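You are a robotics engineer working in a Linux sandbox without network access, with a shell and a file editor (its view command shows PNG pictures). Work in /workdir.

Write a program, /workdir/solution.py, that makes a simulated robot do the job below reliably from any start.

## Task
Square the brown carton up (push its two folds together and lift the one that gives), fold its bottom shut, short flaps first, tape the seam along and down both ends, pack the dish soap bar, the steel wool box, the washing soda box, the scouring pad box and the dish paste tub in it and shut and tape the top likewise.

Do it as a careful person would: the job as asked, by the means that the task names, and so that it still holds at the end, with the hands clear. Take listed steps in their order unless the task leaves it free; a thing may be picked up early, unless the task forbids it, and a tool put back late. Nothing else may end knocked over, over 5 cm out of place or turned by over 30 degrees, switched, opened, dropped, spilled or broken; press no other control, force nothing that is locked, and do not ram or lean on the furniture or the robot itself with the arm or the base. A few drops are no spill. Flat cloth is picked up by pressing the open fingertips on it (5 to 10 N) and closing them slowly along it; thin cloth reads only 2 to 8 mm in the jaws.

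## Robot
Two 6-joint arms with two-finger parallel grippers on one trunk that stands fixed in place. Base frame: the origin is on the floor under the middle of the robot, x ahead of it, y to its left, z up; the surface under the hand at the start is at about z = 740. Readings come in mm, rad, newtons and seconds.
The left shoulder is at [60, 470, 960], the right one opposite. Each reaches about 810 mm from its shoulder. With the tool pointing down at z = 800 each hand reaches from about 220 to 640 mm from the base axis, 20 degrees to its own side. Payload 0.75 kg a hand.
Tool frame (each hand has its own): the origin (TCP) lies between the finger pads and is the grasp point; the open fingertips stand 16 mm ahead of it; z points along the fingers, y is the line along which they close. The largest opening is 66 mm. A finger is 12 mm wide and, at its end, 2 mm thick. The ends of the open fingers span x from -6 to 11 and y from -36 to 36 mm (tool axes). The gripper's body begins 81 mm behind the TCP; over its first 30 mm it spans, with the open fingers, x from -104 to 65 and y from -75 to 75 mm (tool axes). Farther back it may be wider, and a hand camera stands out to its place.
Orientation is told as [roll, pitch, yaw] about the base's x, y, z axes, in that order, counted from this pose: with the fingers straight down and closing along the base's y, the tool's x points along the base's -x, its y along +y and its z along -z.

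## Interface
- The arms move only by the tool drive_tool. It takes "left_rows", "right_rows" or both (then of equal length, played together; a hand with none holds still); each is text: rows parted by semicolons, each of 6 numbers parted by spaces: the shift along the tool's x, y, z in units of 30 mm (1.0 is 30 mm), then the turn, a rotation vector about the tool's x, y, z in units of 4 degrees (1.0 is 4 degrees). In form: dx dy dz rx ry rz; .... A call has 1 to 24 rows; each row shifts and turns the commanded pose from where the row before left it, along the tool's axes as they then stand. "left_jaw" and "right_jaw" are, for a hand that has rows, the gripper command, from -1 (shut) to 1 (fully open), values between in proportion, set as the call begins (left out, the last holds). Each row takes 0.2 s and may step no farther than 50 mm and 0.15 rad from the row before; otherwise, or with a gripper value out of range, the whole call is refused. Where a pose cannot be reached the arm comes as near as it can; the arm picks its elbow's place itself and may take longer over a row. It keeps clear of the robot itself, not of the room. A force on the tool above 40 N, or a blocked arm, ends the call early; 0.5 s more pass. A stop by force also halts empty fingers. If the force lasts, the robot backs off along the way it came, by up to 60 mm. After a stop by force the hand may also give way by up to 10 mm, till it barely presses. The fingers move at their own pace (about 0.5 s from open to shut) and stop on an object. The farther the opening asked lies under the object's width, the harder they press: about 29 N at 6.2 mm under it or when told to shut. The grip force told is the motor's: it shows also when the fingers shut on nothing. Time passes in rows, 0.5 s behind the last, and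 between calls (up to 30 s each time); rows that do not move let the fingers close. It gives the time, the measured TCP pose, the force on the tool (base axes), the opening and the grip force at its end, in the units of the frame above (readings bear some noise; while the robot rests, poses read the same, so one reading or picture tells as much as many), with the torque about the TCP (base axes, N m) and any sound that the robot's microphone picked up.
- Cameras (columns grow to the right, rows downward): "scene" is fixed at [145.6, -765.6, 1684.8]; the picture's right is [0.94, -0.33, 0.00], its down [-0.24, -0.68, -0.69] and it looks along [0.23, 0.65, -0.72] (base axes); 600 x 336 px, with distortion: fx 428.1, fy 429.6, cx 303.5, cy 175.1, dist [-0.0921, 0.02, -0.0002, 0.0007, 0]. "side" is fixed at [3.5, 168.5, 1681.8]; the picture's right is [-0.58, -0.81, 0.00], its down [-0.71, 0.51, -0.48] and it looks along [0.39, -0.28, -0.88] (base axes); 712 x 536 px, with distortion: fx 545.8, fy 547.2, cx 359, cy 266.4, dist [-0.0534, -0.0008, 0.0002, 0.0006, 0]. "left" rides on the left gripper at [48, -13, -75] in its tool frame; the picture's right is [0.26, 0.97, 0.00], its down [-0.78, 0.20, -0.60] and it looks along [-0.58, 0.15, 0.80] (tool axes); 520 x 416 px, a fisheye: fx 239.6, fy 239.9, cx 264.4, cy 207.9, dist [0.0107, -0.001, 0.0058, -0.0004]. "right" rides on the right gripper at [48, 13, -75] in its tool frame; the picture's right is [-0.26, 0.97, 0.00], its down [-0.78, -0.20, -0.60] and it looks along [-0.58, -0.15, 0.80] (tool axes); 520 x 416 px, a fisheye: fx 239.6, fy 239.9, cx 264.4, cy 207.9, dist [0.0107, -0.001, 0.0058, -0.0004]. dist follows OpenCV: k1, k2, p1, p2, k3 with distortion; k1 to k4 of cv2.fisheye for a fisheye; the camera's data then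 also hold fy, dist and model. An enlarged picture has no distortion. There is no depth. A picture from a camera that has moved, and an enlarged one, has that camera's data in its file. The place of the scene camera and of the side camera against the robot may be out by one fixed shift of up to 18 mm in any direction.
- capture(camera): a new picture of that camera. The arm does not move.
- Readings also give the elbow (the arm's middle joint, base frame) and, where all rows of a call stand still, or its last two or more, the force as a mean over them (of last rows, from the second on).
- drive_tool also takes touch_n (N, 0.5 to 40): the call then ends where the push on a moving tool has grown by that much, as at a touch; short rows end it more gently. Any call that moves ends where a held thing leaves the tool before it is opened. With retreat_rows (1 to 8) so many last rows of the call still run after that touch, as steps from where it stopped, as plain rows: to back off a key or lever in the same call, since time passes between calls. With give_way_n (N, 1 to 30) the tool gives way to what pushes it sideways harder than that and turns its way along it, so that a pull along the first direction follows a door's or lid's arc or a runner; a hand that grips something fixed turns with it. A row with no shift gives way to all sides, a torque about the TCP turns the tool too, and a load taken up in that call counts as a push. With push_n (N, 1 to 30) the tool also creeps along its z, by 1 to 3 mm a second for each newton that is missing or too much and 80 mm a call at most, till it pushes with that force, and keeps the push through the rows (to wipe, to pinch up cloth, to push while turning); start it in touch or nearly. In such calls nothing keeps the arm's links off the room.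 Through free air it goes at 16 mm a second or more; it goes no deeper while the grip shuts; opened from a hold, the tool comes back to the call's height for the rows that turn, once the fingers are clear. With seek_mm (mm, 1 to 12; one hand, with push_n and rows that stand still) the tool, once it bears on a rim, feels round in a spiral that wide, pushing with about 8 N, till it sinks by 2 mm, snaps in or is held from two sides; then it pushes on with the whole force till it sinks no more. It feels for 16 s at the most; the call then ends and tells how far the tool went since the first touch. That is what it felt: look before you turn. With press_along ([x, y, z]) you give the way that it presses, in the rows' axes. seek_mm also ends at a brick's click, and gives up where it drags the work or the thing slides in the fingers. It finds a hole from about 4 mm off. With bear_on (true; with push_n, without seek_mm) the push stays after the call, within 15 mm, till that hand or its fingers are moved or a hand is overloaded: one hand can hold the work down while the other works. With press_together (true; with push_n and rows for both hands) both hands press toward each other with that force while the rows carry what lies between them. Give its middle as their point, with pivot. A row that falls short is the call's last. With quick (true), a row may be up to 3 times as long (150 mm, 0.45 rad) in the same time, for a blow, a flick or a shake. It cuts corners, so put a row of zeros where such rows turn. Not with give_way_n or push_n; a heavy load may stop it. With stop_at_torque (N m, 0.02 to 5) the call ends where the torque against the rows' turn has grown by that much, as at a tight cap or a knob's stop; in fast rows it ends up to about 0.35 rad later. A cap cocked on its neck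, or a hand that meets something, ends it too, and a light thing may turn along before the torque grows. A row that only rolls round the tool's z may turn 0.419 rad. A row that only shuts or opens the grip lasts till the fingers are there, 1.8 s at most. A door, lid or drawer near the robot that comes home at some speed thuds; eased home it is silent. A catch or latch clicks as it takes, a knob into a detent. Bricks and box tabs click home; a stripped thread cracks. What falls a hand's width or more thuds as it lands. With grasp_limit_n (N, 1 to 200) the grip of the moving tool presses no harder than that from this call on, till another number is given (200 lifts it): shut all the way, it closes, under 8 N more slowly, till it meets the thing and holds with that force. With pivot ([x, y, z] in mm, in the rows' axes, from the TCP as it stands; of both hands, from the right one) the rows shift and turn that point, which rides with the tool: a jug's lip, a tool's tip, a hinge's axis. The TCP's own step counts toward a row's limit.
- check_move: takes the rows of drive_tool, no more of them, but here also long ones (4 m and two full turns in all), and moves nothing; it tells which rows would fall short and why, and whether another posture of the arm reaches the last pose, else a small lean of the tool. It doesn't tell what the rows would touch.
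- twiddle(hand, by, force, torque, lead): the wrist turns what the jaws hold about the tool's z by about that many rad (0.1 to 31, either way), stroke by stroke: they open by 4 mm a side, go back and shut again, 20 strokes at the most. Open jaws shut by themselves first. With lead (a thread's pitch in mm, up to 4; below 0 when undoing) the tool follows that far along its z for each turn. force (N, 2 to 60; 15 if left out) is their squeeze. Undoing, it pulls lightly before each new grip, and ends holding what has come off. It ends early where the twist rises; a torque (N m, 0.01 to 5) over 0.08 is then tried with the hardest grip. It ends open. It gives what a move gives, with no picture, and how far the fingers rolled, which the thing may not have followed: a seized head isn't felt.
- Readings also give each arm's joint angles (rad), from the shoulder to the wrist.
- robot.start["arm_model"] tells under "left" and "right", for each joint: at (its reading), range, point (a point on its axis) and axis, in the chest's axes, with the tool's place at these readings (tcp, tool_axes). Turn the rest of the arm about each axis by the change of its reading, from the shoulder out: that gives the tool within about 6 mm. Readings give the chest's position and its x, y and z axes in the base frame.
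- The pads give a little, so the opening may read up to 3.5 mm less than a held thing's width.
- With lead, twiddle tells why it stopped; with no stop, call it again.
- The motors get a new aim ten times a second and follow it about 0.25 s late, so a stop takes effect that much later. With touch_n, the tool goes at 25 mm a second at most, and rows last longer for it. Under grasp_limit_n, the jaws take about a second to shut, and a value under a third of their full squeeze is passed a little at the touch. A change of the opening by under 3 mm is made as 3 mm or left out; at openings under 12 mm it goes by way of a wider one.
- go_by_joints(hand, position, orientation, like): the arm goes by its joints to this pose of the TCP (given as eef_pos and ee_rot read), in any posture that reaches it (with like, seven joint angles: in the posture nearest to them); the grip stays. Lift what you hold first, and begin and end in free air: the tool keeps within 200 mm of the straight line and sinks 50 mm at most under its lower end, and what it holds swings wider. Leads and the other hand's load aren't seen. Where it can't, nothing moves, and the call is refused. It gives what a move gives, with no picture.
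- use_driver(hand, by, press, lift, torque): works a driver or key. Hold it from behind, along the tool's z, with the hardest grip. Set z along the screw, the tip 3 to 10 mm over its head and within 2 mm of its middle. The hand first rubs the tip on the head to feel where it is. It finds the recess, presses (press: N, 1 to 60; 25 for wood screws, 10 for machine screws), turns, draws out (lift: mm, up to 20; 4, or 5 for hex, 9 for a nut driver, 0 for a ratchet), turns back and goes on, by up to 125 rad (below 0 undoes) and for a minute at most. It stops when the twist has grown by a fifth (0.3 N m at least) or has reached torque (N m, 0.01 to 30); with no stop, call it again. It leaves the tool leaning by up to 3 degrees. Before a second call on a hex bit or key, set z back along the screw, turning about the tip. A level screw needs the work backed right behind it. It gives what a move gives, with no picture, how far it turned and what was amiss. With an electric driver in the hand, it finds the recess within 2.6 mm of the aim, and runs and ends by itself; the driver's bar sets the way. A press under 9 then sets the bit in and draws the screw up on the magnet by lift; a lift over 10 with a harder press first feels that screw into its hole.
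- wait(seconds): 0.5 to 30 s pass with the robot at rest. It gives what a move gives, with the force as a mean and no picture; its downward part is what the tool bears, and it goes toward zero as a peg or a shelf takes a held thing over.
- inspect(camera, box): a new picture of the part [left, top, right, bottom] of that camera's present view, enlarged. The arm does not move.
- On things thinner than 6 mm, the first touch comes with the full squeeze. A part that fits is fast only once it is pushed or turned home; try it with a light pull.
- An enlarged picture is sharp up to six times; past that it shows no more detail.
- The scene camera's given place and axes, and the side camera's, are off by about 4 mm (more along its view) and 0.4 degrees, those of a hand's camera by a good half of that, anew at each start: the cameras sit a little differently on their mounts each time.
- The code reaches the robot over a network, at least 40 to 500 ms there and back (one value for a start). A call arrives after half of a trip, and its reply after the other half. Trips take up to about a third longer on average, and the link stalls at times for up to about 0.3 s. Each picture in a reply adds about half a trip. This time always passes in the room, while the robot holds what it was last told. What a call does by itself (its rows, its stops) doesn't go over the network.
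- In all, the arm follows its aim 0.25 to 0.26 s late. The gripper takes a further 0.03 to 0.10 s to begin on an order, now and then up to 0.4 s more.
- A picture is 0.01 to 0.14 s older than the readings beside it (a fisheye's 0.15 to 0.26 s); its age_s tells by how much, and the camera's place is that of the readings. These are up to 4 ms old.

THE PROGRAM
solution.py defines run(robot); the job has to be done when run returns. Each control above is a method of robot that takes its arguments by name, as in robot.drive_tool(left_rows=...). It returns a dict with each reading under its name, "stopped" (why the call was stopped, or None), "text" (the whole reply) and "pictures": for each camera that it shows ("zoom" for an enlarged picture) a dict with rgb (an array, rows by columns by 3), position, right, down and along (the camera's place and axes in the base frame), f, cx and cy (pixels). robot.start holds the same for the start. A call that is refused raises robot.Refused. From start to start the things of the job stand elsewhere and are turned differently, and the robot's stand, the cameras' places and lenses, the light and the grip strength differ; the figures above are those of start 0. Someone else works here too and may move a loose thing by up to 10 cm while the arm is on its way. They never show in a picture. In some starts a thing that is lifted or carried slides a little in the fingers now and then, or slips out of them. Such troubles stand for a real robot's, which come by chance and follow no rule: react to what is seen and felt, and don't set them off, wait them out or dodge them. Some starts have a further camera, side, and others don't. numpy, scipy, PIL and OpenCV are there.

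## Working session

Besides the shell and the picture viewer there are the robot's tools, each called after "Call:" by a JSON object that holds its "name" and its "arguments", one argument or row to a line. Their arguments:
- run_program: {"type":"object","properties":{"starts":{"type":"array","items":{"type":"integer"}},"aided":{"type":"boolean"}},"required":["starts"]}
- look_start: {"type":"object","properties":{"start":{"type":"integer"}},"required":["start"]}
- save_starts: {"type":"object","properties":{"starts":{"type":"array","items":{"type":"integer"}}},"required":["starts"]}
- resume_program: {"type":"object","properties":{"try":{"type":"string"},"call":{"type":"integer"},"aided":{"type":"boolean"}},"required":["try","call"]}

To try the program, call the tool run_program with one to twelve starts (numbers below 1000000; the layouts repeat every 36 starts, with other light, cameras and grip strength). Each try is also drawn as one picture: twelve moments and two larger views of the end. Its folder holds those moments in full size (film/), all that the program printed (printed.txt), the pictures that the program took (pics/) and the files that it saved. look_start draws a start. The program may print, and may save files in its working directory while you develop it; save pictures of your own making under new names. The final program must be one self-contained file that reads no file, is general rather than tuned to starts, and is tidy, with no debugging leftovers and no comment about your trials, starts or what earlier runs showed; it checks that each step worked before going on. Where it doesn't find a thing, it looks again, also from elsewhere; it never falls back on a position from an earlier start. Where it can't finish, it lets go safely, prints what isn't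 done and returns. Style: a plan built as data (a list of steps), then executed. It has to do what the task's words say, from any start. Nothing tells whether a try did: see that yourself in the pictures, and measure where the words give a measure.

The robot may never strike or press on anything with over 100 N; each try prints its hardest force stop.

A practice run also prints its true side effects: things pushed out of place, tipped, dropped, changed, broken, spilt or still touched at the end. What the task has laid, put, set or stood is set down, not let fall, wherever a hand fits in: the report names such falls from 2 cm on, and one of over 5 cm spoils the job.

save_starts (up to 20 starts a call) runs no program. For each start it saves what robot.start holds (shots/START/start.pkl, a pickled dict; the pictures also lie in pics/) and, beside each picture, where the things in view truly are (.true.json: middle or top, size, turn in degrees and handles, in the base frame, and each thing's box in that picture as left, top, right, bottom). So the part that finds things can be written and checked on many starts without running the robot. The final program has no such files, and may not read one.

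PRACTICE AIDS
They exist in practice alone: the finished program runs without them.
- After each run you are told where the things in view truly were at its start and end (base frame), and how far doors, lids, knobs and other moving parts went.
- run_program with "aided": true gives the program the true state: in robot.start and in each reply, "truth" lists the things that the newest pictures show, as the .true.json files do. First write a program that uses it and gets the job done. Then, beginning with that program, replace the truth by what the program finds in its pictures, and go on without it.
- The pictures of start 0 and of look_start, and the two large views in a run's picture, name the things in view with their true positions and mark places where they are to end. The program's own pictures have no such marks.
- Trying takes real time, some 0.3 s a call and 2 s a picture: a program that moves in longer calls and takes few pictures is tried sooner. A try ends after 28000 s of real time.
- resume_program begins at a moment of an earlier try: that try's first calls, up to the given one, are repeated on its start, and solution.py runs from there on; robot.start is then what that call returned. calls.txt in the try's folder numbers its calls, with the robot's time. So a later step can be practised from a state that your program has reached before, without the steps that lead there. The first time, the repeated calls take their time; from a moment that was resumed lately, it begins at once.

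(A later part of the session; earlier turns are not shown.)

Call:
{"name": "run_program", "arguments": {
  "starts": [1011,1050,1087,1127,1164,1204,1241,1283,1321,1358,1395,1432],
  "aided": true
}}

```text
start 1011: the program ran to its end; ended at 1106 s after 591 calls; force stops 0; side effects: none; picture: runs/076_start1011/film.png
truly, at the start (base frame, mm): dish soap bar middle [347.0, -230.0, 755.0], turned -94.0 degrees; brown carton inside top [396.0, 70.0, 813.0], turned -90.0 degrees; steel wool box middle [425.0, -255.0, 760.0], turned -92.0 degrees; washing soda box middle [506.0, -255.0, 758.0], turned -89.0 degrees; scouring pad box middle [596.0, -247.0, 759.0], turned 72.0 degrees; dish paste tub middle [713.0, -333.0, 759.0], turned 21.0 degrees; folded blue t-shirt middle [461.0, -424.0, 770.0], turned -89.0 degrees; folded cream t-shirt middle [467.0, -419.0, 750.0], turned -91.0 degrees; brown carton left bottom flap middle [359.0, 100.0, 748.0], turned to 0.0 degrees (shut 90.0, open 0.0); brown carton front bottom flap middle [355.0, 70.0, 742.0], turned to 0.0 degrees (shut 90.0, open 0.0); brown carton left wall middle [441.0, 100.0, 748.0], turned to 2.0 degrees (shut 90.0, open 0.0); brown carton back bottom flap middle [355.0, -70.0, 751.0], turned to 0.0 degrees (shut 90.0, open 0.0); brown carton left top flap middle [523.0, 100.0, 748.0], turned to 0.0 degrees (shut 90.0, open 0.0); brown carton front top flap middle [527.0, 70.0, 742.0], turned to 0.0 degrees (shut 90.0, open 0.0); brown carton back wall middle [441.0, -70.0, 751.0], turned to 178.0 degrees (shut 90.0, open 0.0); brown carton right bottom flap middle [359.0, -100.0, 744.0], turned to -0.0 degrees (shut 90.0, open 0.0)
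truly, at the end (base frame, mm): brown carton middle [395.0, 66.0, 792.0], turned -43.0 degrees; dish soap bar middle [319.0, 61.0, 762.0], turned -133.0 degrees; brown carton inside top [346.0, 14.0, 748.0], turned -43.0 degrees; steel wool box middle [414.0, -26.0, 805.0], turned -131.0 degrees; washing soda box middle [370.0, 29.0, 761.0], turned -131.0 degrees; scouring pad box middle [406.0, -22.0, 766.0], turned 46.0 degrees; dish paste tub middle [370.0, 30.0, 798.0], turned 56.0 degrees; brown carton right top flap middle [395.0, -34.0, 839.0], turned to 90.0 degrees (shut 90.0, open 0.0); brown carton back top flap middle [325.0, -17.0, 843.0], turned to 90.1 degrees (shut 90.0, open 0.0); brown carton left top flap middle [301.0, 58.0, 839.0], turned to 90.0 degrees (shut 90.0, open 0.0); brown carton front top flap middle [370.0, 40.0, 843.0], turned to 90.3 degrees (shut 90.0, open 0.0); brown carton back wall middle [301.0, -43.0, 792.0], turned to 92.6 degrees (shut 90.0, open 0.0); brown carton right wall middle [422.0, -58.0, 792.0], turned to 87.4 degrees (shut 90.0, open 0.0); brown carton left wall middle [273.0, 81.0, 792.0], turned to 87.4 degrees (shut 90.0, open 0.0); brown carton right bottom flap middle [395.0, -35.0, 745.0], turned to 89.7 degrees (shut 90.0, open 0.0); brown carton back bottom flap middle [325.0, -17.0, 742.0], turned to 90.0 degrees (shut 90.0, open 0.0)
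truly, parts that move: brown carton left bottom flap turns from 90 (shut) to 0 (open) degrees: 0 at the start, 0 to 147.4 on the way, 89.7 at the end; brown carton front bottom flap turns from 90 (shut) to 0 (open) degrees: 0 at the start, -0.7 to 90.4 on the way, 90 at the end; brown carton left wall turns from 90 (shut) to 0 (open) degrees: 2 at the start, 2 to 135 on the way, 87.4 at the end; brown carton back bottom flap turns from 90 (shut) to 0 (open) degrees: 0 at the start, -10.4 to 90.4 on the way, 90 at the end; brown carton left top flap turns from 90 (shut) to 0 (open) degrees: 0 at the start, 0 to 147.9 on the way, 90 at the end; brown carton front top flap turns from 90 (shut) to 0 (open) degrees: 0 at the start, -0.9 to 90.4 on the way, 90.3 at the end; brown carton back wall turns from 90 (shut) to 0 (open) degrees: 178 at the start, 45 to 178 on the way, 92.6 at the end; brown carton right bottom flap turns from 90 (shut) to 0 (open) degrees: -0 at the start, -0 to 147.2 on the way, 89.7 at the end
undone: []

start 1050: the program ran to its end; ended at 1418 s after 782 calls; force stops 0; side effects: none; picture: runs/076_start1050/film.png
truly, at the start (base frame, mm): brown carton middle [447.0, 86.0, 742.0], turned -99.0 degrees; dish soap bar middle [324.0, -193.0, 755.0], turned -89.0 degrees; brown carton inside top [403.0, 93.0, 813.0], turned -99.0 degrees; steel wool box middle [453.0, -223.0, 760.0], turned 88.0 degrees; washing soda box middle [539.0, -233.0, 758.0], turned -70.0 degrees; scouring pad box middle [725.0, -344.0, 759.0], turned -178.0 degrees; dish paste tub middle [646.0, -201.0, 759.0], turned 163.0 degrees; brown carton left bottom flap middle [371.0, 129.0, 748.0], turned to 0.0 degrees (shut 90.0, open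 0.0); brown carton left wall middle [452.0, 116.0, 748.0], turned to 2.0 degrees (shut 90.0, open 0.0); brown carton front bottom flap middle [362.0, 100.0, 742.0], turned to 0.0 degrees (shut 90.0, open 0.0); brown carton left top flap middle [533.0, 103.0, 748.0], turned to 0.0 degrees (shut 90.0, open 0.0); brown carton front top flap middle [533.0, 73.0, 742.0], turned to 0.0 degrees (shut 90.0, open 0.0); brown carton back bottom flap middle [340.0, -38.0, 751.0], turned to 0.0 degrees (shut 90.0, open 0.0); brown carton back wall middle [425.0, -52.0, 751.0], turned to 178.0 degrees (shut 90.0, open 0.0); brown carton right bottom flap middle [339.0, -69.0, 744.0], turned to -0.0 degrees (shut 90.0, open 0.0); brown carton right wall middle [421.0, -82.0, 744.0], turned to 2.0 degrees (shut 90.0, open 0.0)
truly, at the end (base frame, mm): brown carton middle [391.0, 67.0, 792.0], turned -40.0 degrees; dish soap bar middle [315.0, 59.0, 762.0], turned -130.0 degrees; brown carton inside top [345.0, 13.0, 748.0], turned -40.0 degrees; steel wool box middle [416.0, -23.0, 805.0], turned 52.0 degrees; washing soda box middle [367.0, 29.0, 761.0], turned -132.0 degrees; scouring pad box middle [408.0, -18.0, 766.0], turned -129.0 degrees; dish paste tub middle [366.0, 29.0, 798.0], turned -172.0 degrees; brown carton back top flap middle [327.0, -19.0, 843.0], turned to 90.1 degrees (shut 90.0, open 0.0); brown carton left top flap middle [298.0, 54.0, 839.0], turned to 90.0 degrees (shut 90.0, open 0.0); brown carton right top flap middle [397.0, -33.0, 839.0], turned to 90.0 degrees (shut 90.0, open 0.0); brown carton front top flap middle [368.0, 40.0, 843.0], turned to 90.3 degrees (shut 90.0, open 0.0); brown carton left wall middle [269.0, 76.0, 792.0], turned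 to 87.3 degrees (shut 90.0, open 0.0); brown carton back wall middle [304.0, -46.0, 792.0], turned to 92.7 degrees (shut 90.0, open 0.0); brown carton right wall middle [425.0, -55.0, 792.0], turned to 87.3 degrees (shut 90.0, open 0.0); brown carton left bottom flap middle [298.0, 54.0, 745.0], turned to 89.7 degrees (shut 90.0, open 0.0); red tape gun middle [508.0, -30.0, 817.0], turned 52.0 degrees
truly, parts that move: brown carton left bottom flap turns from 90 (shut) to 0 (open) degrees: 0 at the start, 0 to 147.3 on the way, 89.7 at the end; brown carton left wall turns from 90 (shut) to 0 (open) degrees: 2 at the start, 2 to 135 on the way, 87.3 at the end; brown carton front bottom flap turns from 90 (shut) to 0 (open) degrees: 0 at the start, 0 to 90.4 on the way, 90 at the end; brown carton left top flap turns from 90 (shut) to 0 (open) degrees: 0 at the start, 0 to 147.3 on the way, 90 at the end; brown carton front top flap turns from 90 (shut) to 0 (open) degrees: 0 at the start, -0.9 to 90.4 on the way, 90.3 at the end; brown carton back bottom flap turns from 90 (shut) to 0 (open) degrees: 0 at the start, -6.6 to 90.4 on the way, 90 at the end; brown carton back wall turns from 90 (shut) to 0 (open) degrees: 178 at the start, 45 to 178 on the way, 92.7 at the end; brown carton right bottom flap turns from 90 (shut) to 0 (open) degrees: -0 at the start, -0 to 148 on the way, 89.7 at the end
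undone: ['put the tape gun back']

start 1087: the program ran to its end; ended at 1207 s after 554 calls; force stops 0; side effects: none; picture: runs/076_start1087/film.png
truly, at the start (base frame, mm): brown carton middle [385.0, 84.0, 742.0], turned -72.0 degrees; dish soap bar middle [308.0, -244.0, 755.0], turned -90.0 degrees; brown carton inside top [343.0, 70.0, 813.0], turned -72.0 degrees; steel wool box middle [384.0, -243.0, 760.0], turned -99.0 degrees; washing soda box middle [464.0, -240.0, 758.0], turned -98.0 degrees; scouring pad box middle [557.0, -216.0, 759.0], turned -57.0 degrees; dish paste tub middle [618.0, -367.0, 759.0], turned -3.0 degrees; folded blue t-shirt middle [411.0, -424.0, 770.0], turned -89.0 degrees; folded cream t-shirt middle [417.0, -418.0, 750.0], turned -91.0 degrees; brown carton left wall middle [376.0, 113.0, 748.0], turned to 2.0 degrees (shut 90.0, open 0.0); brown carton left bottom flap middle [298.0, 87.0, 748.0], turned to 0.0 degrees (shut 90.0, open 0.0); brown carton right bottom flap middle [360.0, -103.0, 744.0], turned to -0.0 degrees (shut 90.0, open 0.0); brown carton front bottom flap middle [303.0, 57.0, 742.0], turned to 0.0 degrees (shut 90.0, open 0.0); brown carton back bottom flap middle [347.0, -76.0, 751.0], turned to 0.0 degrees (shut 90.0, open 0.0); brown carton left top flap middle [454.0, 139.0, 748.0], turned to 0.0 degrees (shut 90.0, open 0.0); brown carton front top flap middle [467.0, 111.0, 742.0], turned to 0.0 degrees (shut 90.0, open 0.0)
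truly, at the end (base frame, mm): brown carton middle [393.0, 66.0, 792.0], turned -44.0 degrees; dish soap bar middle [317.0, 63.0, 762.0], turned -133.0 degrees; brown carton inside top [343.0, 14.0, 748.0], turned -44.0 degrees; steel wool box middle [412.0, -25.0, 805.0], turned -132.0 degrees; washing soda box middle [365.0, 31.0, 761.0], turned -133.0 degrees; scouring pad box middle [399.0, -21.0, 766.0], turned -133.0 degrees; dish paste tub middle [366.0, 34.0, 798.0], turned 34.0 degrees; brown carton right top flap middle [392.0, -34.0, 839.0], turned to 90.0 degrees (shut 90.0, open 0.0); brown carton back top flap middle [321.0, -16.0, 843.0], turned to 90.1 degrees (shut 90.0, open 0.0); brown carton left top flap middle [298.0, 59.0, 839.0], turned to 90.0 degrees (shut 90.0, open 0.0); brown carton front top flap middle [368.0, 40.0, 843.0], turned to 90.3 degrees (shut 90.0, open 0.0); brown carton back wall middle [297.0, -41.0, 792.0], turned to 92.0 degrees (shut 90.0, open 0.0); brown carton right wall middle [418.0, -58.0, 792.0], turned to 88.0 degrees (shut 90.0, open 0.0); brown carton left wall middle [271.0, 83.0, 792.0], turned to 88.0 degrees (shut 90.0, open 0.0); folded blue t-shirt middle [411.0, -424.0, 770.0], turned -89.0 degrees; brown carton back bottom flap middle [321.0, -16.0, 742.0], turned to 90.0 degrees (shut 90.0, open 0.0)
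truly, parts that move: brown carton left wall turns from 90 (shut) to 0 (open) degrees: 2 at the start, 2 to 135 on the way, 88 at the end; brown carton left bottom flap turns from 90 (shut) to 0 (open) degrees: 0 at the start, 0 to 147.4 on the way, 89.7 at the end; brown carton right bottom flap turns from 90 (shut) to 0 (open) degrees: -0 at the start, -0 to 147.7 on the way, 89.7 at the end; brown carton front bottom flap turns from 90 (shut) to 0 (open) degrees: 0 at the start, 0 to 90.4 on the way, 90 at the end; brown carton back bottom flap turns from 90 (shut) to 0 (open) degrees: 0 at the start, -9.3 to 90.4 on the way, 90 at the end; brown carton left top flap turns from 90 (shut) to 0 (open) degrees: 0 at the start, 0 to 147.4 on the way, 90 at the end; brown carton front top flap turns from 90 (shut) to 0 (open) degrees: 0 at the start, -1.1 to 90.4 on the way, 90.3 at the end; brown carton back wall turns from 90 (shut) to 0 (open) degrees: 178 at the start, 45 to 178 on the way, 92 at the end
undone: []

start 1127: the program ran to its end; ended at 1334 s after 611 calls; force stops 2, the hardest at 48 N; side effects: scouring pad box was let fall 2 cm into its place; picture: runs/076_start1127/film.png
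truly, at the start (base frame, mm): brown carton middle [468.0, 74.0, 742.0], turned -82.0 degrees; dish soap bar middle [335.0, -228.0, 755.0], turned -75.0 degrees; brown carton inside top [424.0, 68.0, 813.0], turned -82.0 degrees; steel wool box middle [430.0, -226.0, 760.0], turned -89.0 degrees; washing soda box middle [501.0, -244.0, 758.0], turned -93.0 degrees; scouring pad box middle [583.0, -211.0, 759.0], turned -82.0 degrees; dish paste tub middle [723.0, -247.0, 759.0], turned -78.0 degrees; brown carton left bottom flap middle [383.0, 93.0, 748.0], turned to 0.0 degrees (shut 90.0, open 0.0); brown carton front bottom flap middle [383.0, 62.0, 742.0], turned to 0.0 degrees (shut 90.0, open 0.0); brown carton left wall middle [464.0, 104.0, 748.0], turned to 2.0 degrees (shut 90.0, open 0.0); brown carton back bottom flap middle [403.0, -76.0, 751.0], turned to 0.0 degrees (shut 90.0, open 0.0); brown carton right bottom flap middle [411.0, -106.0, 744.0], turned to -0.0 degrees (shut 90.0, open 0.0); brown carton back wall middle [488.0, -64.0, 751.0], turned to 178.0 degrees (shut 90.0, open 0.0); brown carton left top flap middle [546.0, 116.0, 748.0], turned to 0.0 degrees (shut 90.0, open 0.0); brown carton front top flap middle [554.0, 86.0, 742.0], turned to 0.0 degrees (shut 90.0, open 0.0); brown carton right wall middle [492.0, -94.0, 744.0], turned to 2.0 degrees (shut 90.0, open 0.0)
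truly, at the end (base frame, mm): brown carton middle [401.0, 55.0, 792.0], turned -47.0 degrees; dish soap bar middle [321.0, 54.0, 762.0], turned -136.0 degrees; brown carton inside top [348.0, 6.0, 748.0], turned -47.0 degrees; steel wool box middle [420.0, -28.0, 804.0], turned -134.0 degrees; washing soda box middle [370.0, 18.0, 783.0], turned -121.0 degrees; scouring pad box middle [375.0, -57.0, 766.0], turned -108.0 degrees; dish paste tub middle [372.0, 34.0, 817.0], turned -35.0 degrees; brown carton back top flap middle [321.0, -28.0, 865.0], turned to 52.6 degrees (shut 90.0, open 0.0); brown carton right top flap middle [394.0, -46.0, 840.0], turned to 88.7 degrees (shut 90.0, open 0.0); brown carton front top flap middle [382.0, 37.0, 867.0], turned to 47.2 degrees (shut 90.0, open 0.0); brown carton left top flap middle [305.0, 55.0, 826.0], turned to 111.6 degrees (shut 90.0, open 0.0); brown carton right wall middle [419.0, -71.0, 792.0], turned to 87.2 degrees (shut 90.0, open 0.0); brown carton back wall middle [300.0, -48.0, 792.0], turned to 92.8 degrees (shut 90.0, open 0.0); brown carton left wall middle [281.0, 78.0, 792.0], turned to 87.2 degrees (shut 90.0, open 0.0); brown carton right bottom flap middle [394.0, -46.0, 745.0], turned to 89.7 degrees (shut 90.0, open 0.0); brown carton back bottom flap middle [326.0, -24.0, 742.0], turned to 90.0 degrees (shut 90.0, open 0.0)
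truly, parts that move: brown carton left bottom flap turns from 90 (shut) to 0 (open) degrees: 0 at the start, 0 to 147.4 on the way, 89.7 at the end; brown carton front bottom flap turns from 90 (shut) to 0 (open) degrees: 0 at the start, 0 to 90.4 on the way, 90 at the end; brown carton left wall turns from 90 (shut) to 0 (open) degrees: 2 at the start, 2 to 135 on the way, 87.2 at the end; brown carton back bottom flap turns from 90 (shut) to 0 (open) degrees: 0 at the start, -9.1 to 90.4 on the way, 90 at the end; brown carton right bottom flap turns from 90 (shut) to 0 (open) degrees: -0 at the start, -0 to 147.2 on the way, 89.7 at the end; brown carton back wall turns from 90 (shut) to 0 (open) degrees: 178 at the start, 45 to 178 on the way, 92.8 at the end; brown carton left top flap turns from 90 (shut) to 0 (open) degrees: 0 at the start, 0 to 147.5 on the way, 111.6 at the end; brown carton front top flap turns from 90 (shut) to 0 (open) degrees: 0 at the start, -1.6 to 81 on the way, 47.2 at the end
undone: ['fold the long top flaps', 'take the tape gun for the top', 'tape the top']

start 1164: the program ran to its end; ended at 1149 s after 662 calls; force stops 0; side effects: none; picture: runs/076_start1164/film.png
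truly, at the start (base frame, mm): dish soap bar middle [334.0, -181.0, 755.0], turned -87.0 degrees; brown carton inside top [380.0, 143.0, 813.0], turned -99.0 degrees; steel wool box middle [425.0, -174.0, 760.0], turned -78.0 degrees; washing soda box middle [506.0, -178.0, 758.0], turned -106.0 degrees; scouring pad box middle [596.0, -193.0, 759.0], turned -105.0 degrees; dish paste tub middle [690.0, -268.0, 759.0], turned -3.0 degrees; brown carton back bottom flap middle [316.0, 11.0, 751.0], turned to 0.0 degrees (shut 90.0, open 0.0); brown carton front bottom flap middle [338.0, 149.0, 742.0], turned to 0.0 degrees (shut 90.0, open 0.0); brown carton left bottom flap middle [347.0, 178.0, 748.0], turned to 0.0 degrees (shut 90.0, open 0.0); brown carton right bottom flap middle [315.0, -19.0, 744.0], turned to -0.0 degrees (shut 90.0, open 0.0); brown carton back wall middle [401.0, -3.0, 751.0], turned to 178.0 degrees (shut 90.0, open 0.0); brown carton left wall middle [429.0, 165.0, 748.0], turned to 2.0 degrees (shut 90.0, open 0.0); brown carton right wall middle [397.0, -33.0, 744.0], turned to 2.0 degrees (shut 90.0, open 0.0); purple t-shirt middle [537.0, -605.0, 762.0], its own corners (two of the hem, then the upper outer ends) [[504.0, -625.0, 746.0], [485.0, -614.0, 742.0], [557.0, -658.0, 743.0], [466.0, -557.0, 741.0]], the middle of its top edge [580.0, -588.0, 744.0], 25% lying open; brown carton back top flap middle [487.0, -16.0, 751.0], turned to 0.0 degrees (shut 90.0, open 0.0); brown carton left top flap middle [510.0, 152.0, 748.0], turned to 0.0 degrees (shut 90.0, open 0.0)
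truly, at the end (base frame, mm): brown carton middle [394.0, 66.0, 792.0], turned -44.0 degrees; dish soap bar middle [320.0, 54.0, 762.0], turned -135.0 degrees; brown carton inside top [344.0, 14.0, 748.0], turned -44.0 degrees; steel wool box middle [413.0, -26.0, 805.0], turned -131.0 degrees; washing soda box middle [366.0, 26.0, 761.0], turned -135.0 degrees; scouring pad box middle [403.0, -22.0, 766.0], turned -134.0 degrees; dish paste tub middle [369.0, 30.0, 798.0], turned 26.0 degrees; brown carton right top flap middle [393.0, -35.0, 839.0], turned to 90.0 degrees (shut 90.0, open 0.0); brown carton back top flap middle [324.0, -16.0, 843.0], turned to 90.1 degrees (shut 90.0, open 0.0); brown carton left top flap middle [300.0, 59.0, 839.0], turned to 90.0 degrees (shut 90.0, open 0.0); brown carton back wall middle [299.0, -42.0, 792.0], turned to 92.7 degrees (shut 90.0, open 0.0); brown carton right wall middle [420.0, -59.0, 792.0], turned to 87.3 degrees (shut 90.0, open 0.0); brown carton front top flap middle [369.0, 40.0, 843.0], turned to 90.3 degrees (shut 90.0, open 0.0); brown carton left wall middle [273.0, 82.0, 792.0], turned to 87.3 degrees (shut 90.0, open 0.0); folded blue t-shirt middle [461.0, -374.0, 770.0], turned -89.0 degrees; brown carton right bottom flap middle [393.0, -35.0, 745.0], turned to 89.7 degrees (shut 90.0, open 0.0)
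truly, parts that move: brown carton back bottom flap turns from 90 (shut) to 0 (open) degrees: 0 at the start, -9 to 90.4 on the way, 90 at the end; brown carton front bottom flap turns from 90 (shut) to 0 (open) degrees: 0 at the start, -1.5 to 90.4 on the way, 90 at the end; brown carton left bottom flap turns from 90 (shut) to 0 (open) degrees: 0 at the start, 0 to 147.1 on the way, 89.7 at the end; brown carton right bottom flap turns from 90 (shut) to 0 (open) degrees: -0 at the start, -0 to 147.1 on the way, 89.7 at the end; brown carton back wall turns from 90 (shut) to 0 (open) degrees: 178 at the start, 45 to 178 on the way, 92.7 at the end; brown carton left wall turns from 90 (shut) to 0 (open) degrees: 2 at the start, 2 to 135 on the way, 87.3 at the end; brown carton right wall turns from 90 (shut) to 0 (open) degrees: 2 at the start, 2 to 135 on the way, 87.3 at the end; brown carton back top flap turns from 90 (shut) to 0 (open) degrees: 0 at the start, -0.6 to 90.4 on the way, 90.1 at the end
undone: []

start 1204: the program ran to its end; ended at 1196 s after 692 calls; force stops 0; side effects: none; picture: runs/076_start1204/film.png
truly, at the start (base frame, mm): brown carton middle [372.0, 138.0, 742.0], turned -76.0 degrees; dish soap bar middle [294.0, -199.0, 755.0], turned -95.0 degrees; brown carton inside top [329.0, 127.0, 813.0], turned -76.0 degrees; steel wool box middle [365.0, -161.0, 760.0], turned -89.0 degrees; washing soda box middle [458.0, -165.0, 758.0], turned -79.0 degrees; scouring pad box middle [614.0, -173.0, 759.0], turned -87.0 degrees; dish paste tub middle [629.0, -341.0, 759.0], turned -95.0 degrees; brown carton left bottom flap middle [285.0, 147.0, 748.0], turned to 0.0 degrees (shut 90.0, open 0.0);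 brown carton left wall middle [365.0, 167.0, 748.0], turned to 2.0 degrees (shut 90.0, open 0.0); brown carton front bottom flap middle [288.0, 117.0, 742.0], turned to 0.0 degrees (shut 90.0, open 0.0); brown carton back bottom flap middle [321.0, -19.0, 751.0], turned to 0.0 degrees (shut 90.0, open 0.0); brown carton left top flap middle [445.0, 186.0, 748.0], turned to 0.0 degrees (shut 90.0, open 0.0); brown carton back wall middle [405.0, 2.0, 751.0], turned to 178.0 degrees (shut 90.0, open 0.0); brown carton front top flap middle [456.0, 158.0, 742.0], turned to 0.0 degrees (shut 90.0, open 0.0); brown carton right wall middle [412.0, -28.0, 744.0], turned to 2.0 degrees (shut 90.0, open 0.0); brown carton back top flap middle [489.0, 22.0, 751.0], turned to 0.0 degrees (shut 90.0, open 0.0)
truly, at the end (base frame, mm): brown carton middle [394.0, 70.0, 792.0], turned -44.0 degrees; dish soap bar middle [315.0, 64.0, 762.0], turned -135.0 degrees; brown carton inside top [344.0, 18.0, 748.0], turned -44.0 degrees; steel wool box middle [411.0, -23.0, 805.0], turned -132.0 degrees; washing soda box middle [366.0, 38.0, 761.0], turned -135.0 degrees; scouring pad box middle [402.0, -16.0, 766.0], turned -132.0 degrees; dish paste tub middle [366.0, 36.0, 798.0], turned -61.0 degrees; brown carton right top flap middle [392.0, -31.0, 839.0], turned to 89.8 degrees (shut 90.0, open 0.0); brown carton back top flap middle [323.0, -12.0, 843.0], turned to 90.1 degrees (shut 90.0, open 0.0); brown carton left top flap middle [299.0, 64.0, 839.0], turned to 89.8 degrees (shut 90.0, open 0.0); brown carton front top flap middle [369.0, 44.0, 843.0], turned to 90.1 degrees (shut 90.0, open 0.0); brown carton back wall middle [298.0, -37.0, 792.0], turned to 92.6 degrees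 (shut 90.0, open 0.0); brown carton right wall middle [418.0, -55.0, 792.0], turned to 87.4 degrees (shut 90.0, open 0.0); brown carton left wall middle [273.0, 87.0, 792.0], turned to 87.4 degrees (shut 90.0, open 0.0); folded blue t-shirt middle [411.0, -374.0, 770.0], turned -89.0 degrees; folded cream t-shirt middle [417.0, -368.0, 750.0], turned -91.0 degrees
truly, parts that move: brown carton left bottom flap turns from 90 (shut) to 0 (open) degrees: 0 at the start, 0 to 147.1 on the way, 89.7 at the end; brown carton left wall turns from 90 (shut) to 0 (open) degrees: 2 at the start, 2 to 135 on the way, 87.4 at the end; brown carton front bottom flap turns from 90 (shut) to 0 (open) degrees: 0 at the start, 0 to 90.4 on the way, 90 at the end; brown carton back bottom flap turns from 90 (shut) to 0 (open) degrees: 0 at the start, -7.1 to 90.3 on the way, 90 at the end; brown carton left top flap turns from 90 (shut) to 0 (open) degrees: 0 at the start, 0 to 147.1 on the way, 89.8 at the end; brown carton back wall turns from 90 (shut) to 0 (open) degrees: 178 at the start, 45 to 178 on the way, 92.6 at the end; brown carton front top flap turns from 90 (shut) to 0 (open) degrees: 0 at the start, -0.9 to 90.4 on the way, 90.1 at the end; brown carton right wall turns from 90 (shut) to 0 (open) degrees: 2 at the start, 2 to 135 on the way, 87.4 at the end
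undone: []

start 1241: the program ran to its end; ended at 492 s after 243 calls; force stops 0; side effects: ct box front bottom is still touched; picture: runs/076_start1241/film.png
truly, at the start (base frame, mm): brown carton middle [441.0, 70.0, 742.0], turned -90.0 degrees; dish soap bar middle [337.0, -246.0, 755.0], turned -16.0 degrees; brown carton inside top [396.0, 70.0, 813.0], turned -90.0 degrees; steel wool box middle [502.0, -214.0, 760.0], turned 159.0 degrees; washing soda box middle [674.0, -329.0, 758.0], turned 170.0 degrees; scouring pad box middle [587.0, -255.0, 759.0], turned -91.0 degrees; dish paste tub middle [706.0, -243.0, 759.0], turned -161.0 degrees; brown carton left bottom flap middle [359.0, 100.0, 748.0], turned to 0.0 degrees (shut 90.0, open 0.0); brown carton front bottom flap middle [355.0, 70.0, 742.0], turned to 0.0 degrees (shut 90.0, open 0.0); brown carton left wall middle [441.0, 100.0, 748.0], turned to 2.0 degrees (shut 90.0, open 0.0); brown carton back bottom flap middle [355.0, -70.0, 751.0], turned to 0.0 degrees (shut 90.0, open 0.0); brown carton left top flap middle [523.0, 100.0, 748.0], turned to 0.0 degrees (shut 90.0, open 0.0); brown carton front top flap middle [527.0, 70.0, 742.0], turned to 0.0 degrees (shut 90.0, open 0.0); brown carton back wall middle [441.0, -70.0, 751.0], turned to 178.0 degrees (shut 90.0, open 0.0); brown carton right bottom flap middle [359.0, -100.0, 744.0], turned to -0.0 degrees (shut 90.0, open 0.0); brown carton right wall middle [441.0, -100.0, 744.0], turned to 2.0 degrees (shut 90.0, open 0.0)
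truly, at the end (base frame, mm): brown carton middle [346.0, 348.0, 980.0], turned -93.0 degrees; dish soap bar middle [337.0, -246.0, 755.0], turned -16.0 degrees; brown carton inside top [412.0, 340.0, 1032.0], turned -93.0 degrees; steel wool box middle [501.0, -215.0, 760.0], turned 158.0 degrees; washing soda box middle [674.0, -329.0, 758.0], turned 170.0 degrees; scouring pad box middle [645.0, -398.0, 759.0], turned -172.0 degrees; dish paste tub middle [706.0, -243.0, 759.0], turned -161.0 degrees; brown carton front bottom flap middle [357.0, 340.0, 1061.0], turned to 35.8 degrees (shut 90.0, open 0.0); brown carton right bottom flap middle [409.0, 270.0, 1029.0], turned to 89.6 degrees (shut 90.0, open 0.0); brown carton back bottom flap middle [452.0, 328.0, 1065.0], turned to 50.7 degrees (shut 90.0, open 0.0); brown carton right wall middle [411.0, 238.0, 979.0], turned to 87.2 degrees (shut 90.0, open 0.0); brown carton left bottom flap middle [414.0, 402.0, 1040.0], turned to 89.5 degrees (shut 90.0, open 0.0); brown carton back wall middle [488.0, 332.0, 996.0], turned to 92.8 degrees (shut 90.0, open 0.0); brown carton left wall middle [423.0, 441.0, 996.0], turned to 87.2 degrees (shut 90.0, open 0.0); brown carton right top flap middle [421.0, 245.0, 898.0], turned to 0.6 degrees (shut 90.0, open 0.0); brown carton front top flap middle [357.0, 354.0, 894.0], turned to 0.5 degrees (shut 90.0, open 0.0)
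truly, parts that move: brown carton left bottom flap turns from 90 (shut) to 0 (open) degrees: 0 at the start, 0 to 147.3 on the way, 89.5 at the end; brown carton front bottom flap turns from 90 (shut) to 0 (open) degrees: 0 at the start, -0.2 to 90.4 on the way, 35.8 at the end; brown carton left wall turns from 90 (shut) to 0 (open) degrees: 2 at the start, 2 to 135 on the way, 87.2 at the end; brown carton back bottom flap turns from 90 (shut) to 0 (open) degrees: 0 at the start, -8.8 to 90.4 on the way, 50.7 at the end; brown carton left top flap turns from 90 (shut) to 0 (open) degrees: 0 at the start, -1 to 0 on the way, -0.5 at the end; brown carton front top flap turns from 90 (shut) to 0 (open) degrees: 0 at the start, -1.9 to 0.6 on the way, 0.5 at the end; brown carton back wall turns from 90 (shut) to 0 (open) degrees: 178 at the start, 45 to 178 on the way, 92.8 at the end; brown carton right bottom flap turns from 90 (shut) to 0 (open) degrees: -0 at the start, -0 to 148.1 on the way, 89.6 at the end
undone: ['lay the tape gun ready for the bottom', 'fold the long bottom flaps', 'take the tape gun for the bottom']

start 1283: the program ran to its end; ended at 970 s after 539 calls; force stops 0; side effects: none; picture: runs/076_start1283/film.png
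truly, at the start (base frame, mm): brown carton middle [414.0, 92.0, 742.0], turned -99.0 degrees; dish soap bar middle [297.0, -224.0, 755.0], turned -100.0 degrees; brown carton inside top [370.0, 99.0, 813.0], turned -99.0 degrees; steel wool box middle [375.0, -229.0, 760.0], turned -89.0 degrees; washing soda box middle [450.0, -227.0, 758.0], turned -76.0 degrees; scouring pad box middle [595.0, -237.0, 759.0], turned -81.0 degrees; dish paste tub middle [603.0, -351.0, 759.0], turned -51.0 degrees; brown carton left bottom flap middle [338.0, 135.0, 748.0], turned to 0.0 degrees (shut 90.0, open 0.0); brown carton front bottom flap middle [329.0, 106.0, 742.0], turned to 0.0 degrees (shut 90.0, open 0.0); brown carton back bottom flap middle [307.0, -32.0, 751.0], turned to 0.0 degrees (shut 90.0, open 0.0); brown carton right wall middle [388.0, -76.0, 744.0], turned to 2.0 degrees (shut 90.0, open 0.0); brown carton left wall middle [419.0, 122.0, 748.0], turned to 2.0 degrees (shut 90.0, open 0.0); brown carton right bottom flap middle [307.0, -63.0, 744.0], turned to -0.0 degrees (shut 90.0, open 0.0); brown carton back wall middle [393.0, -46.0, 751.0], turned to 178.0 degrees (shut 90.0, open 0.0); folded blue t-shirt middle [411.0, -424.0, 770.0], turned -89.0 degrees; brown carton back top flap middle [478.0, -59.0, 751.0], turned to 0.0 degrees (shut 90.0, open 0.0)
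truly, at the end (base frame, mm): brown carton middle [395.0, 66.0, 792.0], turned -44.0 degrees; dish soap bar middle [321.0, 57.0, 762.0], turned -133.0 degrees; brown carton inside top [346.0, 15.0, 748.0], turned -44.0 degrees; steel wool box middle [414.0, -24.0, 805.0], turned -131.0 degrees; washing soda box middle [367.0, 29.0, 761.0], turned -132.0 degrees; scouring pad box middle [401.0, -20.0, 766.0], turned -133.0 degrees; dish paste tub middle [371.0, 34.0, 798.0], turned -17.0 degrees; brown carton right top flap middle [394.0, -35.0, 839.0], turned to 90.0 degrees (shut 90.0, open 0.0); brown carton back top flap middle [325.0, -16.0, 843.0], turned to 90.1 degrees (shut 90.0, open 0.0); brown carton left top flap middle [301.0, 60.0, 839.0], turned to 90.0 degrees (shut 90.0, open 0.0); brown carton front top flap middle [371.0, 41.0, 843.0], turned to 90.3 degrees (shut 90.0, open 0.0); brown carton right wall middle [421.0, -58.0, 792.0], turned to 87.3 degrees (shut 90.0, open 0.0); brown carton back wall middle [300.0, -41.0, 792.0], turned to 92.7 degrees (shut 90.0, open 0.0); brown carton left wall middle [275.0, 83.0, 792.0], turned to 87.3 degrees (shut 90.0, open 0.0); folded blue t-shirt middle [411.0, -424.0, 770.0], turned -89.0 degrees; brown carton back bottom flap middle [325.0, -16.0, 742.0], turned to 90.0 degrees (shut 90.0, open 0.0)
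truly, parts that move: brown carton left bottom flap turns from 90 (shut) to 0 (open) degrees: 0 at the start, 0 to 146.8 on the way, 89.7 at the end; brown carton front bottom flap turns from 90 (shut) to 0 (open) degrees: 0 at the start, -0.8 to 90.4 on the way, 90 at the end; brown carton back bottom flap turns from 90 (shut) to 0 (open) degrees: 0 at the start, -9 to 90.4 on the way, 90 at the end; brown carton right wall turns from 90 (shut) to 0 (open) degrees: 2 at the start, 2 to 135 on the way, 87.3 at the end; brown carton left wall turns from 90 (shut) to 0 (open) degrees: 2 at the start, 2 to 135 on the way, 87.3 at the end; brown carton right bottom flap turns from 90 (shut) to 0 (open) degrees: -0 at the start, -0 to 147.4 on the way, 89.7 at the end; brown carton back wall turns from 90 (shut) to 0 (open) degrees: 178 at the start, 45 to 178 on the way, 92.7 at the end; brown carton back top flap turns from 90 (shut) to 0 (open) degrees: 0 at the start, -0.3 to 90.4 on the way, 90.1 at the end
undone: []

start 1321: the program ran to its end; ended at 1380 s after 679 calls; force stops 0; side effects: none; picture: runs/076_start1321/film.png
truly, at the start (base frame, mm): brown carton middle [430.0, 168.0, 742.0], turned -97.0 degrees; dish soap bar middle [298.0, -137.0, 755.0], turned -76.0 degrees; brown carton inside top [386.0, 174.0, 813.0], turned -97.0 degrees; steel wool box middle [694.0, -255.0, 760.0], turned -24.0 degrees; washing soda box middle [416.0, -150.0, 758.0], turned -61.0 degrees; scouring pad box middle [560.0, -133.0, 759.0], turned -94.0 degrees; dish paste tub middle [647.0, -142.0, 759.0], turned 173.0 degrees; brown carton front bottom flap middle [345.0, 179.0, 742.0], turned to 0.0 degrees (shut 90.0, open 0.0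); brown carton left bottom flap middle [353.0, 209.0, 748.0], turned to 0.0 degrees (shut 90.0, open 0.0); brown carton back bottom flap middle [327.0, 41.0, 751.0], turned to 0.0 degrees (shut 90.0, open 0.0); brown carton left wall middle [434.0, 198.0, 748.0], turned to 2.0 degrees (shut 90.0, open 0.0); brown carton back wall middle [412.0, 29.0, 751.0], turned to 178.0 degrees (shut 90.0, open 0.0); purple t-shirt middle [487.0, -555.0, 762.0], its own corners (two of the hem, then the upper outer ends) [[454.0, -575.0, 746.0], [435.0, -564.0, 742.0], [507.0, -608.0, 743.0], [416.0, -507.0, 741.0]], the middle of its top edge [530.0, -538.0, 744.0], 25% lying open; brown carton left top flap middle [516.0, 187.0, 748.0], turned to 0.0 degrees (shut 90.0, open 0.0); brown carton front top flap middle [516.0, 157.0, 742.0], turned to 0.0 degrees (shut 90.0, open 0.0); brown carton back top flap middle [498.0, 18.0, 751.0], turned to 0.0 degrees (shut 90.0, open 0.0)
truly, at the end (base frame, mm): brown carton middle [394.0, 67.0, 792.0], turned -44.0 degrees; dish soap bar middle [321.0, 63.0, 762.0], turned -137.0 degrees; brown carton inside top [345.0, 15.0, 748.0], turned -44.0 degrees; steel wool box middle [415.0, -23.0, 805.0], turned 49.0 degrees; washing soda box middle [367.0, 29.0, 761.0], turned -135.0 degrees; scouring pad box middle [404.0, -24.0, 766.0], turned -132.0 degrees; dish paste tub middle [373.0, 35.0, 798.0], turned -170.0 degrees; brown carton right top flap middle [394.0, -34.0, 839.0], turned to 90.0 degrees (shut 90.0, open 0.0); brown carton back top flap middle [325.0, -16.0, 843.0], turned to 90.1 degrees (shut 90.0, open 0.0); brown carton left top flap middle [300.0, 59.0, 839.0], turned to 90.0 degrees (shut 90.0, open 0.0); brown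 carton front top flap middle [370.0, 41.0, 843.0], turned to 90.3 degrees (shut 90.0, open 0.0); brown carton back wall middle [300.0, -42.0, 792.0], turned to 92.7 degrees (shut 90.0, open 0.0); brown carton right wall middle [421.0, -58.0, 792.0], turned to 87.3 degrees (shut 90.0, open 0.0); brown carton left wall middle [273.0, 83.0, 792.0], turned to 87.3 degrees (shut 90.0, open 0.0); folded blue t-shirt middle [411.0, -324.0, 770.0], turned -89.0 degrees; folded cream t-shirt middle [417.0, -319.0, 750.0], turned -91.0 degrees
truly, parts that move: brown carton front bottom flap turns from 90 (shut) to 0 (open) degrees: 0 at the start, -1.5 to 90.4 on the way, 90 at the end; brown carton left bottom flap turns from 90 (shut) to 0 (open) degrees: 0 at the start, 0 to 146.9 on the way, 89.7 at the end; brown carton back bottom flap turns from 90 (shut) to 0 (open) degrees: 0 at the start, -6.9 to 90.4 on the way, 90 at the end; brown carton left wall turns from 90 (shut) to 0 (open) degrees: 2 at the start, 2 to 135 on the way, 87.3 at the end; brown carton back wall turns from 90 (shut) to 0 (open) degrees: 178 at the start, 45 to 178 on the way, 92.7 at the end; brown carton left top flap turns from 90 (shut) to 0 (open) degrees: 0 at the start, -0.1 to 146.8 on the way, 90 at the end; brown carton front top flap turns from 90 (shut) to 0 (open) degrees: 0 at the start, -1.2 to 90.4 on the way, 90.3 at the end; brown carton back top flap turns from 90 (shut) to 0 (open) degrees: 0 at the start, -1.5 to 90.5 on the way, 90.1 at the end
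undone: []

start 1358: the program ran to its end; ended at 1054 s after 597 calls; force stops 0; side effects: none; picture: runs/076_start1358/film.png
truly, at the start (base frame, mm): dish soap bar middle [294.0, -205.0, 755.0], turned -88.0 degrees; brown carton inside top [346.0, 120.0, 813.0], turned -90.0 degrees; steel wool box middle [375.0, -205.0, 760.0], turned -92.0 degrees; washing soda box middle [456.0, -205.0, 758.0], turned -89.0 degrees; scouring pad box middle [537.0, -205.0, 759.0], turned -91.0 degrees; dish paste tub middle [656.0, -283.0, 759.0], turned -178.0 degrees; brown carton left bottom flap middle [309.0, 150.0, 748.0], turned to 0.0 degrees (shut 90.0, open 0.0); brown carton front bottom flap middle [305.0, 120.0, 742.0], turned to 0.0 degrees (shut 90.0, open 0.0); brown carton left wall middle [391.0, 150.0, 748.0], turned to 2.0 degrees (shut 90.0, open 0.0); brown carton back bottom flap middle [305.0, -20.0, 751.0], turned to 0.0 degrees (shut 90.0, open 0.0); brown carton back wall middle [391.0, -20.0, 751.0], turned to 178.0 degrees (shut 90.0, open 0.0); brown carton left top flap middle [473.0, 150.0, 748.0], turned to 0.0 degrees (shut 90.0, open 0.0); brown carton front top flap middle [477.0, 120.0, 742.0], turned to 0.0 degrees (shut 90.0, open 0.0); brown carton right bottom flap middle [309.0, -50.0, 744.0], turned to -0.0 degrees (shut 90.0, open 0.0); brown carton right wall middle [391.0, -50.0, 744.0], turned to 2.0 degrees (shut 90.0, open 0.0); brown carton back top flap middle [477.0, -20.0, 751.0], turned to 0.0 degrees (shut 90.0, open 0.0)
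truly, at the end (base frame, mm): brown carton middle [392.0, 65.0, 792.0], turned -45.0 degrees; dish soap bar middle [315.0, 62.0, 762.0], turned -128.0 degrees; brown carton inside top [341.0, 14.0, 748.0], turned -45.0 degrees; steel wool box middle [410.0, -26.0, 805.0], turned -132.0 degrees; washing soda box middle [363.0, 34.0, 761.0], turned -134.0 degrees; scouring pad box middle [402.0, -19.0, 766.0], turned -131.0 degrees; dish paste tub middle [366.0, 34.0, 798.0], turned -150.0 degrees; brown carton right top flap middle [389.0, -36.0, 839.0], turned to 90.0 degrees (shut 90.0, open 0.0); brown carton back top flap middle [320.0, -16.0, 843.0], turned to 90.1 degrees (shut 90.0, open 0.0); brown carton left top flap middle [298.0, 60.0, 839.0], turned to 90.0 degrees (shut 90.0, open 0.0); brown carton front top flap middle [367.0, 40.0, 843.0], turned to 90.3 degrees (shut 90.0, open 0.0); brown carton right wall middle [416.0, -60.0, 792.0], turned to 87.5 degrees (shut 90.0, open 0.0); brown carton back wall middle [295.0, -41.0, 792.0], turned to 92.5 degrees (shut 90.0, open 0.0); brown carton left wall middle [271.0, 84.0, 792.0], turned to 87.5 degrees (shut 90.0, open 0.0); folded blue t-shirt middle [411.0, -374.0, 770.0], turned -89.0 degrees; folded cream t-shirt middle [417.0, -369.0, 750.0], turned -91.0 degrees
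truly, parts that move: brown carton left bottom flap turns from 90 (shut) to 0 (open) degrees: 0 at the start, 0 to 147.1 on the way, 89.7 at the end; brown carton front bottom flap turns from 90 (shut) to 0 (open) degrees: 0 at the start, 0 to 90.4 on the way, 90 at the end; brown carton left wall turns from 90 (shut) to 0 (open) degrees: 2 at the start, 2 to 135 on the way, 87.5 at the end; brown carton back bottom flap turns from 90 (shut) to 0 (open) degrees: 0 at the start, -6.2 to 90.4 on the way, 90 at the end; brown carton back wall turns from 90 (shut) to 0 (open) degrees: 178 at the start, 45 to 178 on the way, 92.5 at the end; brown carton left top flap turns from 90 (shut) to 0 (open) degrees: 0 at the start, 0 to 147.3 on the way, 90 at the end; brown carton front top flap turns from 90 (shut) to 0 (open) degrees: 0 at the start, -1.4 to 90.4 on the way, 90.3 at the end; brown carton right bottom flap turns from 90 (shut) to 0 (open) degrees: -0 at the start, -0 to 147.1 on the way, 89.7 at the end
undone: []

start 1395: the program ran to its end; ended at 1266 s after 609 calls; force stops 0; side effects: none; picture: runs/076_start1395/film.png
truly, at the start (base frame, mm): brown carton middle [460.0, 78.0, 742.0], turned -84.0 degrees; dish soap bar middle [315.0, -224.0, 755.0], turned 101.0 degrees; brown carton inside top [416.0, 73.0, 813.0], turned -84.0 degrees; steel wool box middle [414.0, -238.0, 760.0], turned -116.0 degrees; washing soda box middle [521.0, -219.0, 758.0], turned 24.0 degrees; scouring pad box middle [661.0, -220.0, 759.0], turned 3.0 degrees; dish paste tub middle [636.0, -380.0, 759.0], turned 19.0 degrees; brown carton right bottom flap middle [395.0, -100.0, 744.0], turned to -0.0 degrees (shut 90.0, open 0.0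); brown carton back bottom flap middle [388.0, -70.0, 751.0], turned to 0.0 degrees (shut 90.0, open 0.0); brown carton back wall middle [474.0, -62.0, 751.0], turned to 178.0 degrees (shut 90.0, open 0.0); folded blue t-shirt middle [461.0, -424.0, 770.0], turned -89.0 degrees; folded cream t-shirt middle [467.0, -419.0, 750.0], turned -91.0 degrees; brown carton back top flap middle [560.0, -53.0, 751.0], turned to 0.0 degrees (shut 90.0, open 0.0); brown carton left bottom flap middle [375.0, 100.0, 748.0], turned to 0.0 degrees (shut 90.0, open 0.0); brown carton front bottom flap middle [374.0, 69.0, 742.0], turned to 0.0 degrees (shut 90.0, open 0.0); brown carton left wall middle [457.0, 108.0, 748.0], turned to 2.0 degrees (shut 90.0, open 0.0)
truly, at the end (base frame, mm): brown carton middle [394.0, 69.0, 792.0], turned -44.0 degrees; dish soap bar middle [320.0, 61.0, 762.0], turned 47.0 degrees; washing soda box middle [364.0, 35.0, 761.0], turned 45.0 degrees; scouring pad box middle [402.0, -18.0, 766.0], turned 49.0 degrees; dish paste tub middle [365.0, 33.0, 798.0], turned 56.0 degrees; brown carton right top flap middle [393.0, -31.0, 839.0], turned to 90.0 degrees (shut 90.0, open 0.0); brown carton back top flap middle [323.0, -12.0, 843.0], turned to 90.1 degrees (shut 90.0, open 0.0); brown carton left top flap middle [300.0, 63.0, 839.0], turned to 90.0 degrees (shut 90.0, open 0.0); brown carton front top flap middle [369.0, 44.0, 843.0], turned to 90.3 degrees (shut 90.0, open 0.0); red tape gun middle [485.0, -189.0, 817.0], turned 43.0 degrees; brown carton right wall middle [419.0, -55.0, 792.0], turned to 87.5 degrees (shut 90.0, open 0.0); brown carton back wall middle [298.0, -38.0, 792.0], turned to 92.5 degrees (shut 90.0, open 0.0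); brown carton left wall middle [273.0, 87.0, 792.0], turned to 87.5 degrees (shut 90.0, open 0.0); brown carton left bottom flap middle [300.0, 63.0, 745.0], turned to 89.7 degrees (shut 90.0, open 0.0); folded blue t-shirt middle [461.0, -425.0, 770.0], turned -88.0 degrees; brown carton back bottom flap middle [323.0, -12.0, 742.0], turned to 90.0 degrees (shut 90.0, open 0.0)
truly, parts that move: brown carton right bottom flap turns from 90 (shut) to 0 (open) degrees: -0 at the start, -0 to 147.6 on the way, 89.7 at the end; brown carton back bottom flap turns from 90 (shut) to 0 (open) degrees: 0 at the start, -8.2 to 90.4 on the way, 90 at the end; brown carton back wall turns from 90 (shut) to 0 (open) degrees: 178 at the start, 45 to 178 on the way, 92.5 at the end; brown carton back top flap turns from 90 (shut) to 0 (open) degrees: 0 at the start, 0 to 90.4 on the way, 90.1 at the end; brown carton left bottom flap turns from 90 (shut) to 0 (open) degrees: 0 at the start, 0 to 147.6 on the way, 89.7 at the end; brown carton front bottom flap turns from 90 (shut) to 0 (open) degrees: 0 at the start, 0 to 90.4 on the way, 90 at the end; brown carton left wall turns from 90 (shut) to 0 (open) degrees: 2 at the start, 2 to 135 on the way, 87.5 at the end; brown carton left top flap turns from 90 (shut) to 0 (open) degrees: 0 at the start, 0 to 147.6 on the way, 90 at the end
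undone: ['put the tape gun back']

start 1432: the program ran to its end; ended at 1214 s after 596 calls; force stops 0; side effects: none; picture: runs/076_start1432/film.png
truly, at the start (base frame, mm): brown carton middle [473.0, 62.0, 742.0], turned -116.0 degrees; dish soap bar middle [324.0, -230.0, 755.0], turned -88.0 degrees; brown carton inside top [433.0, 82.0, 813.0], turned -116.0 degrees; steel wool box middle [454.0, -249.0, 760.0], turned -102.0 degrees; washing soda box middle [560.0, -241.0, 758.0], turned -87.0 degrees; scouring pad box middle [652.0, -342.0, 759.0], turned -84.0 degrees; dish paste tub middle [733.0, -289.0, 759.0], turned -179.0 degrees; folded blue t-shirt middle [461.0, -424.0, 770.0], turned -89.0 degrees; brown carton back bottom flap middle [334.0, -25.0, 751.0], turned to 0.0 degrees (shut 90.0, open 0.0); folded cream t-shirt middle [467.0, -419.0, 750.0], turned -91.0 degrees; brown carton right top flap middle [471.0, -127.0, 744.0], turned to -0.0 degrees (shut 90.0, open 0.0); brown carton right bottom flap middle [324.0, -53.0, 744.0], turned to -0.0 degrees (shut 90.0, open 0.0); brown carton front bottom flap middle [396.0, 100.0, 742.0], turned to 0.0 degrees (shut 90.0, open 0.0); brown carton back top flap middle [488.0, -102.0, 751.0], turned to 0.0 degrees (shut 90.0, open 0.0); brown carton right wall middle [397.0, -90.0, 744.0], turned to 2.0 degrees (shut 90.0, open 0.0); brown carton left bottom flap middle [413.0, 126.0, 748.0], turned to 0.0 degrees (shut 90.0, open 0.0)
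truly, at the end (base frame, mm): brown carton middle [393.0, 61.0, 792.0], turned -45.0 degrees; dish soap bar middle [321.0, 56.0, 762.0], turned -133.0 degrees; brown carton inside top [342.0, 11.0, 748.0], turned -45.0 degrees; steel wool box middle [409.0, -32.0, 805.0], turned -133.0 degrees; washing soda box middle [365.0, 26.0, 761.0], turned -137.0 degrees; scouring pad box middle [402.0, -25.0, 766.0], turned -129.0 degrees; dish paste tub middle [365.0, 26.0, 798.0], turned -150.0 degrees; brown carton right top flap middle [389.0, -40.0, 839.0], turned to 90.0 degrees (shut 90.0, open 0.0); brown carton back top flap middle [321.0, -19.0, 843.0], turned to 90.1 degrees (shut 90.0, open 0.0); brown carton left top flap middle [299.0, 57.0, 839.0], turned to 90.0 degrees (shut 90.0, open 0.0); brown carton front top flap middle [368.0, 36.0, 843.0], turned to 90.3 degrees (shut 90.0, open 0.0); brown carton right wall middle [415.0, -64.0, 792.0], turned to 87.3 degrees (shut 90.0, open 0.0); brown carton back wall middle [295.0, -44.0, 792.0], turned to 92.7 degrees (shut 90.0, open 0.0); brown carton left wall middle [273.0, 81.0, 792.0], turned to 87.3 degrees (shut 90.0, open 0.0); brown carton back bottom flap middle [321.0, -19.0, 742.0], turned to 90.0 degrees (shut 90.0, open 0.0); folded blue t-shirt middle [461.0, -424.0, 770.0], turned -89.0 degrees
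truly, parts that move: brown carton back bottom flap turns from 90 (shut) to 0 (open) degrees: 0 at the start, -8.9 to 90.4 on the way, 90 at the end; brown carton right top flap turns from 90 (shut) to 0 (open) degrees: -0 at the start, -0 to 104.2 on the way, 90 at the end; brown carton right bottom flap turns from 90 (shut) to 0 (open) degrees: -0 at the start, -0 to 147.6 on the way, 89.7 at the end; brown carton front bottom flap turns from 90 (shut) to 0 (open) degrees: 0 at the start, 0 to 90.4 on the way, 90 at the end; brown carton back top flap turns from 90 (shut) to 0 (open) degrees: 0 at the start, 0 to 90.5 on the way, 90.1 at the end; brown carton right wall turns from 90 (shut) to 0 (open) degrees: 2 at the start, 2 to 135 on the way, 87.3 at the end; brown carton left bottom flap turns from 90 (shut) to 0 (open) degrees: 0 at the start, 0 to 147.7 on the way, 89.7 at the end; brown carton back wall turns from 90 (shut) to 0 (open) degrees: 178 at the start, 45 to 178 on the way, 92.7 at the end
undone: []
```

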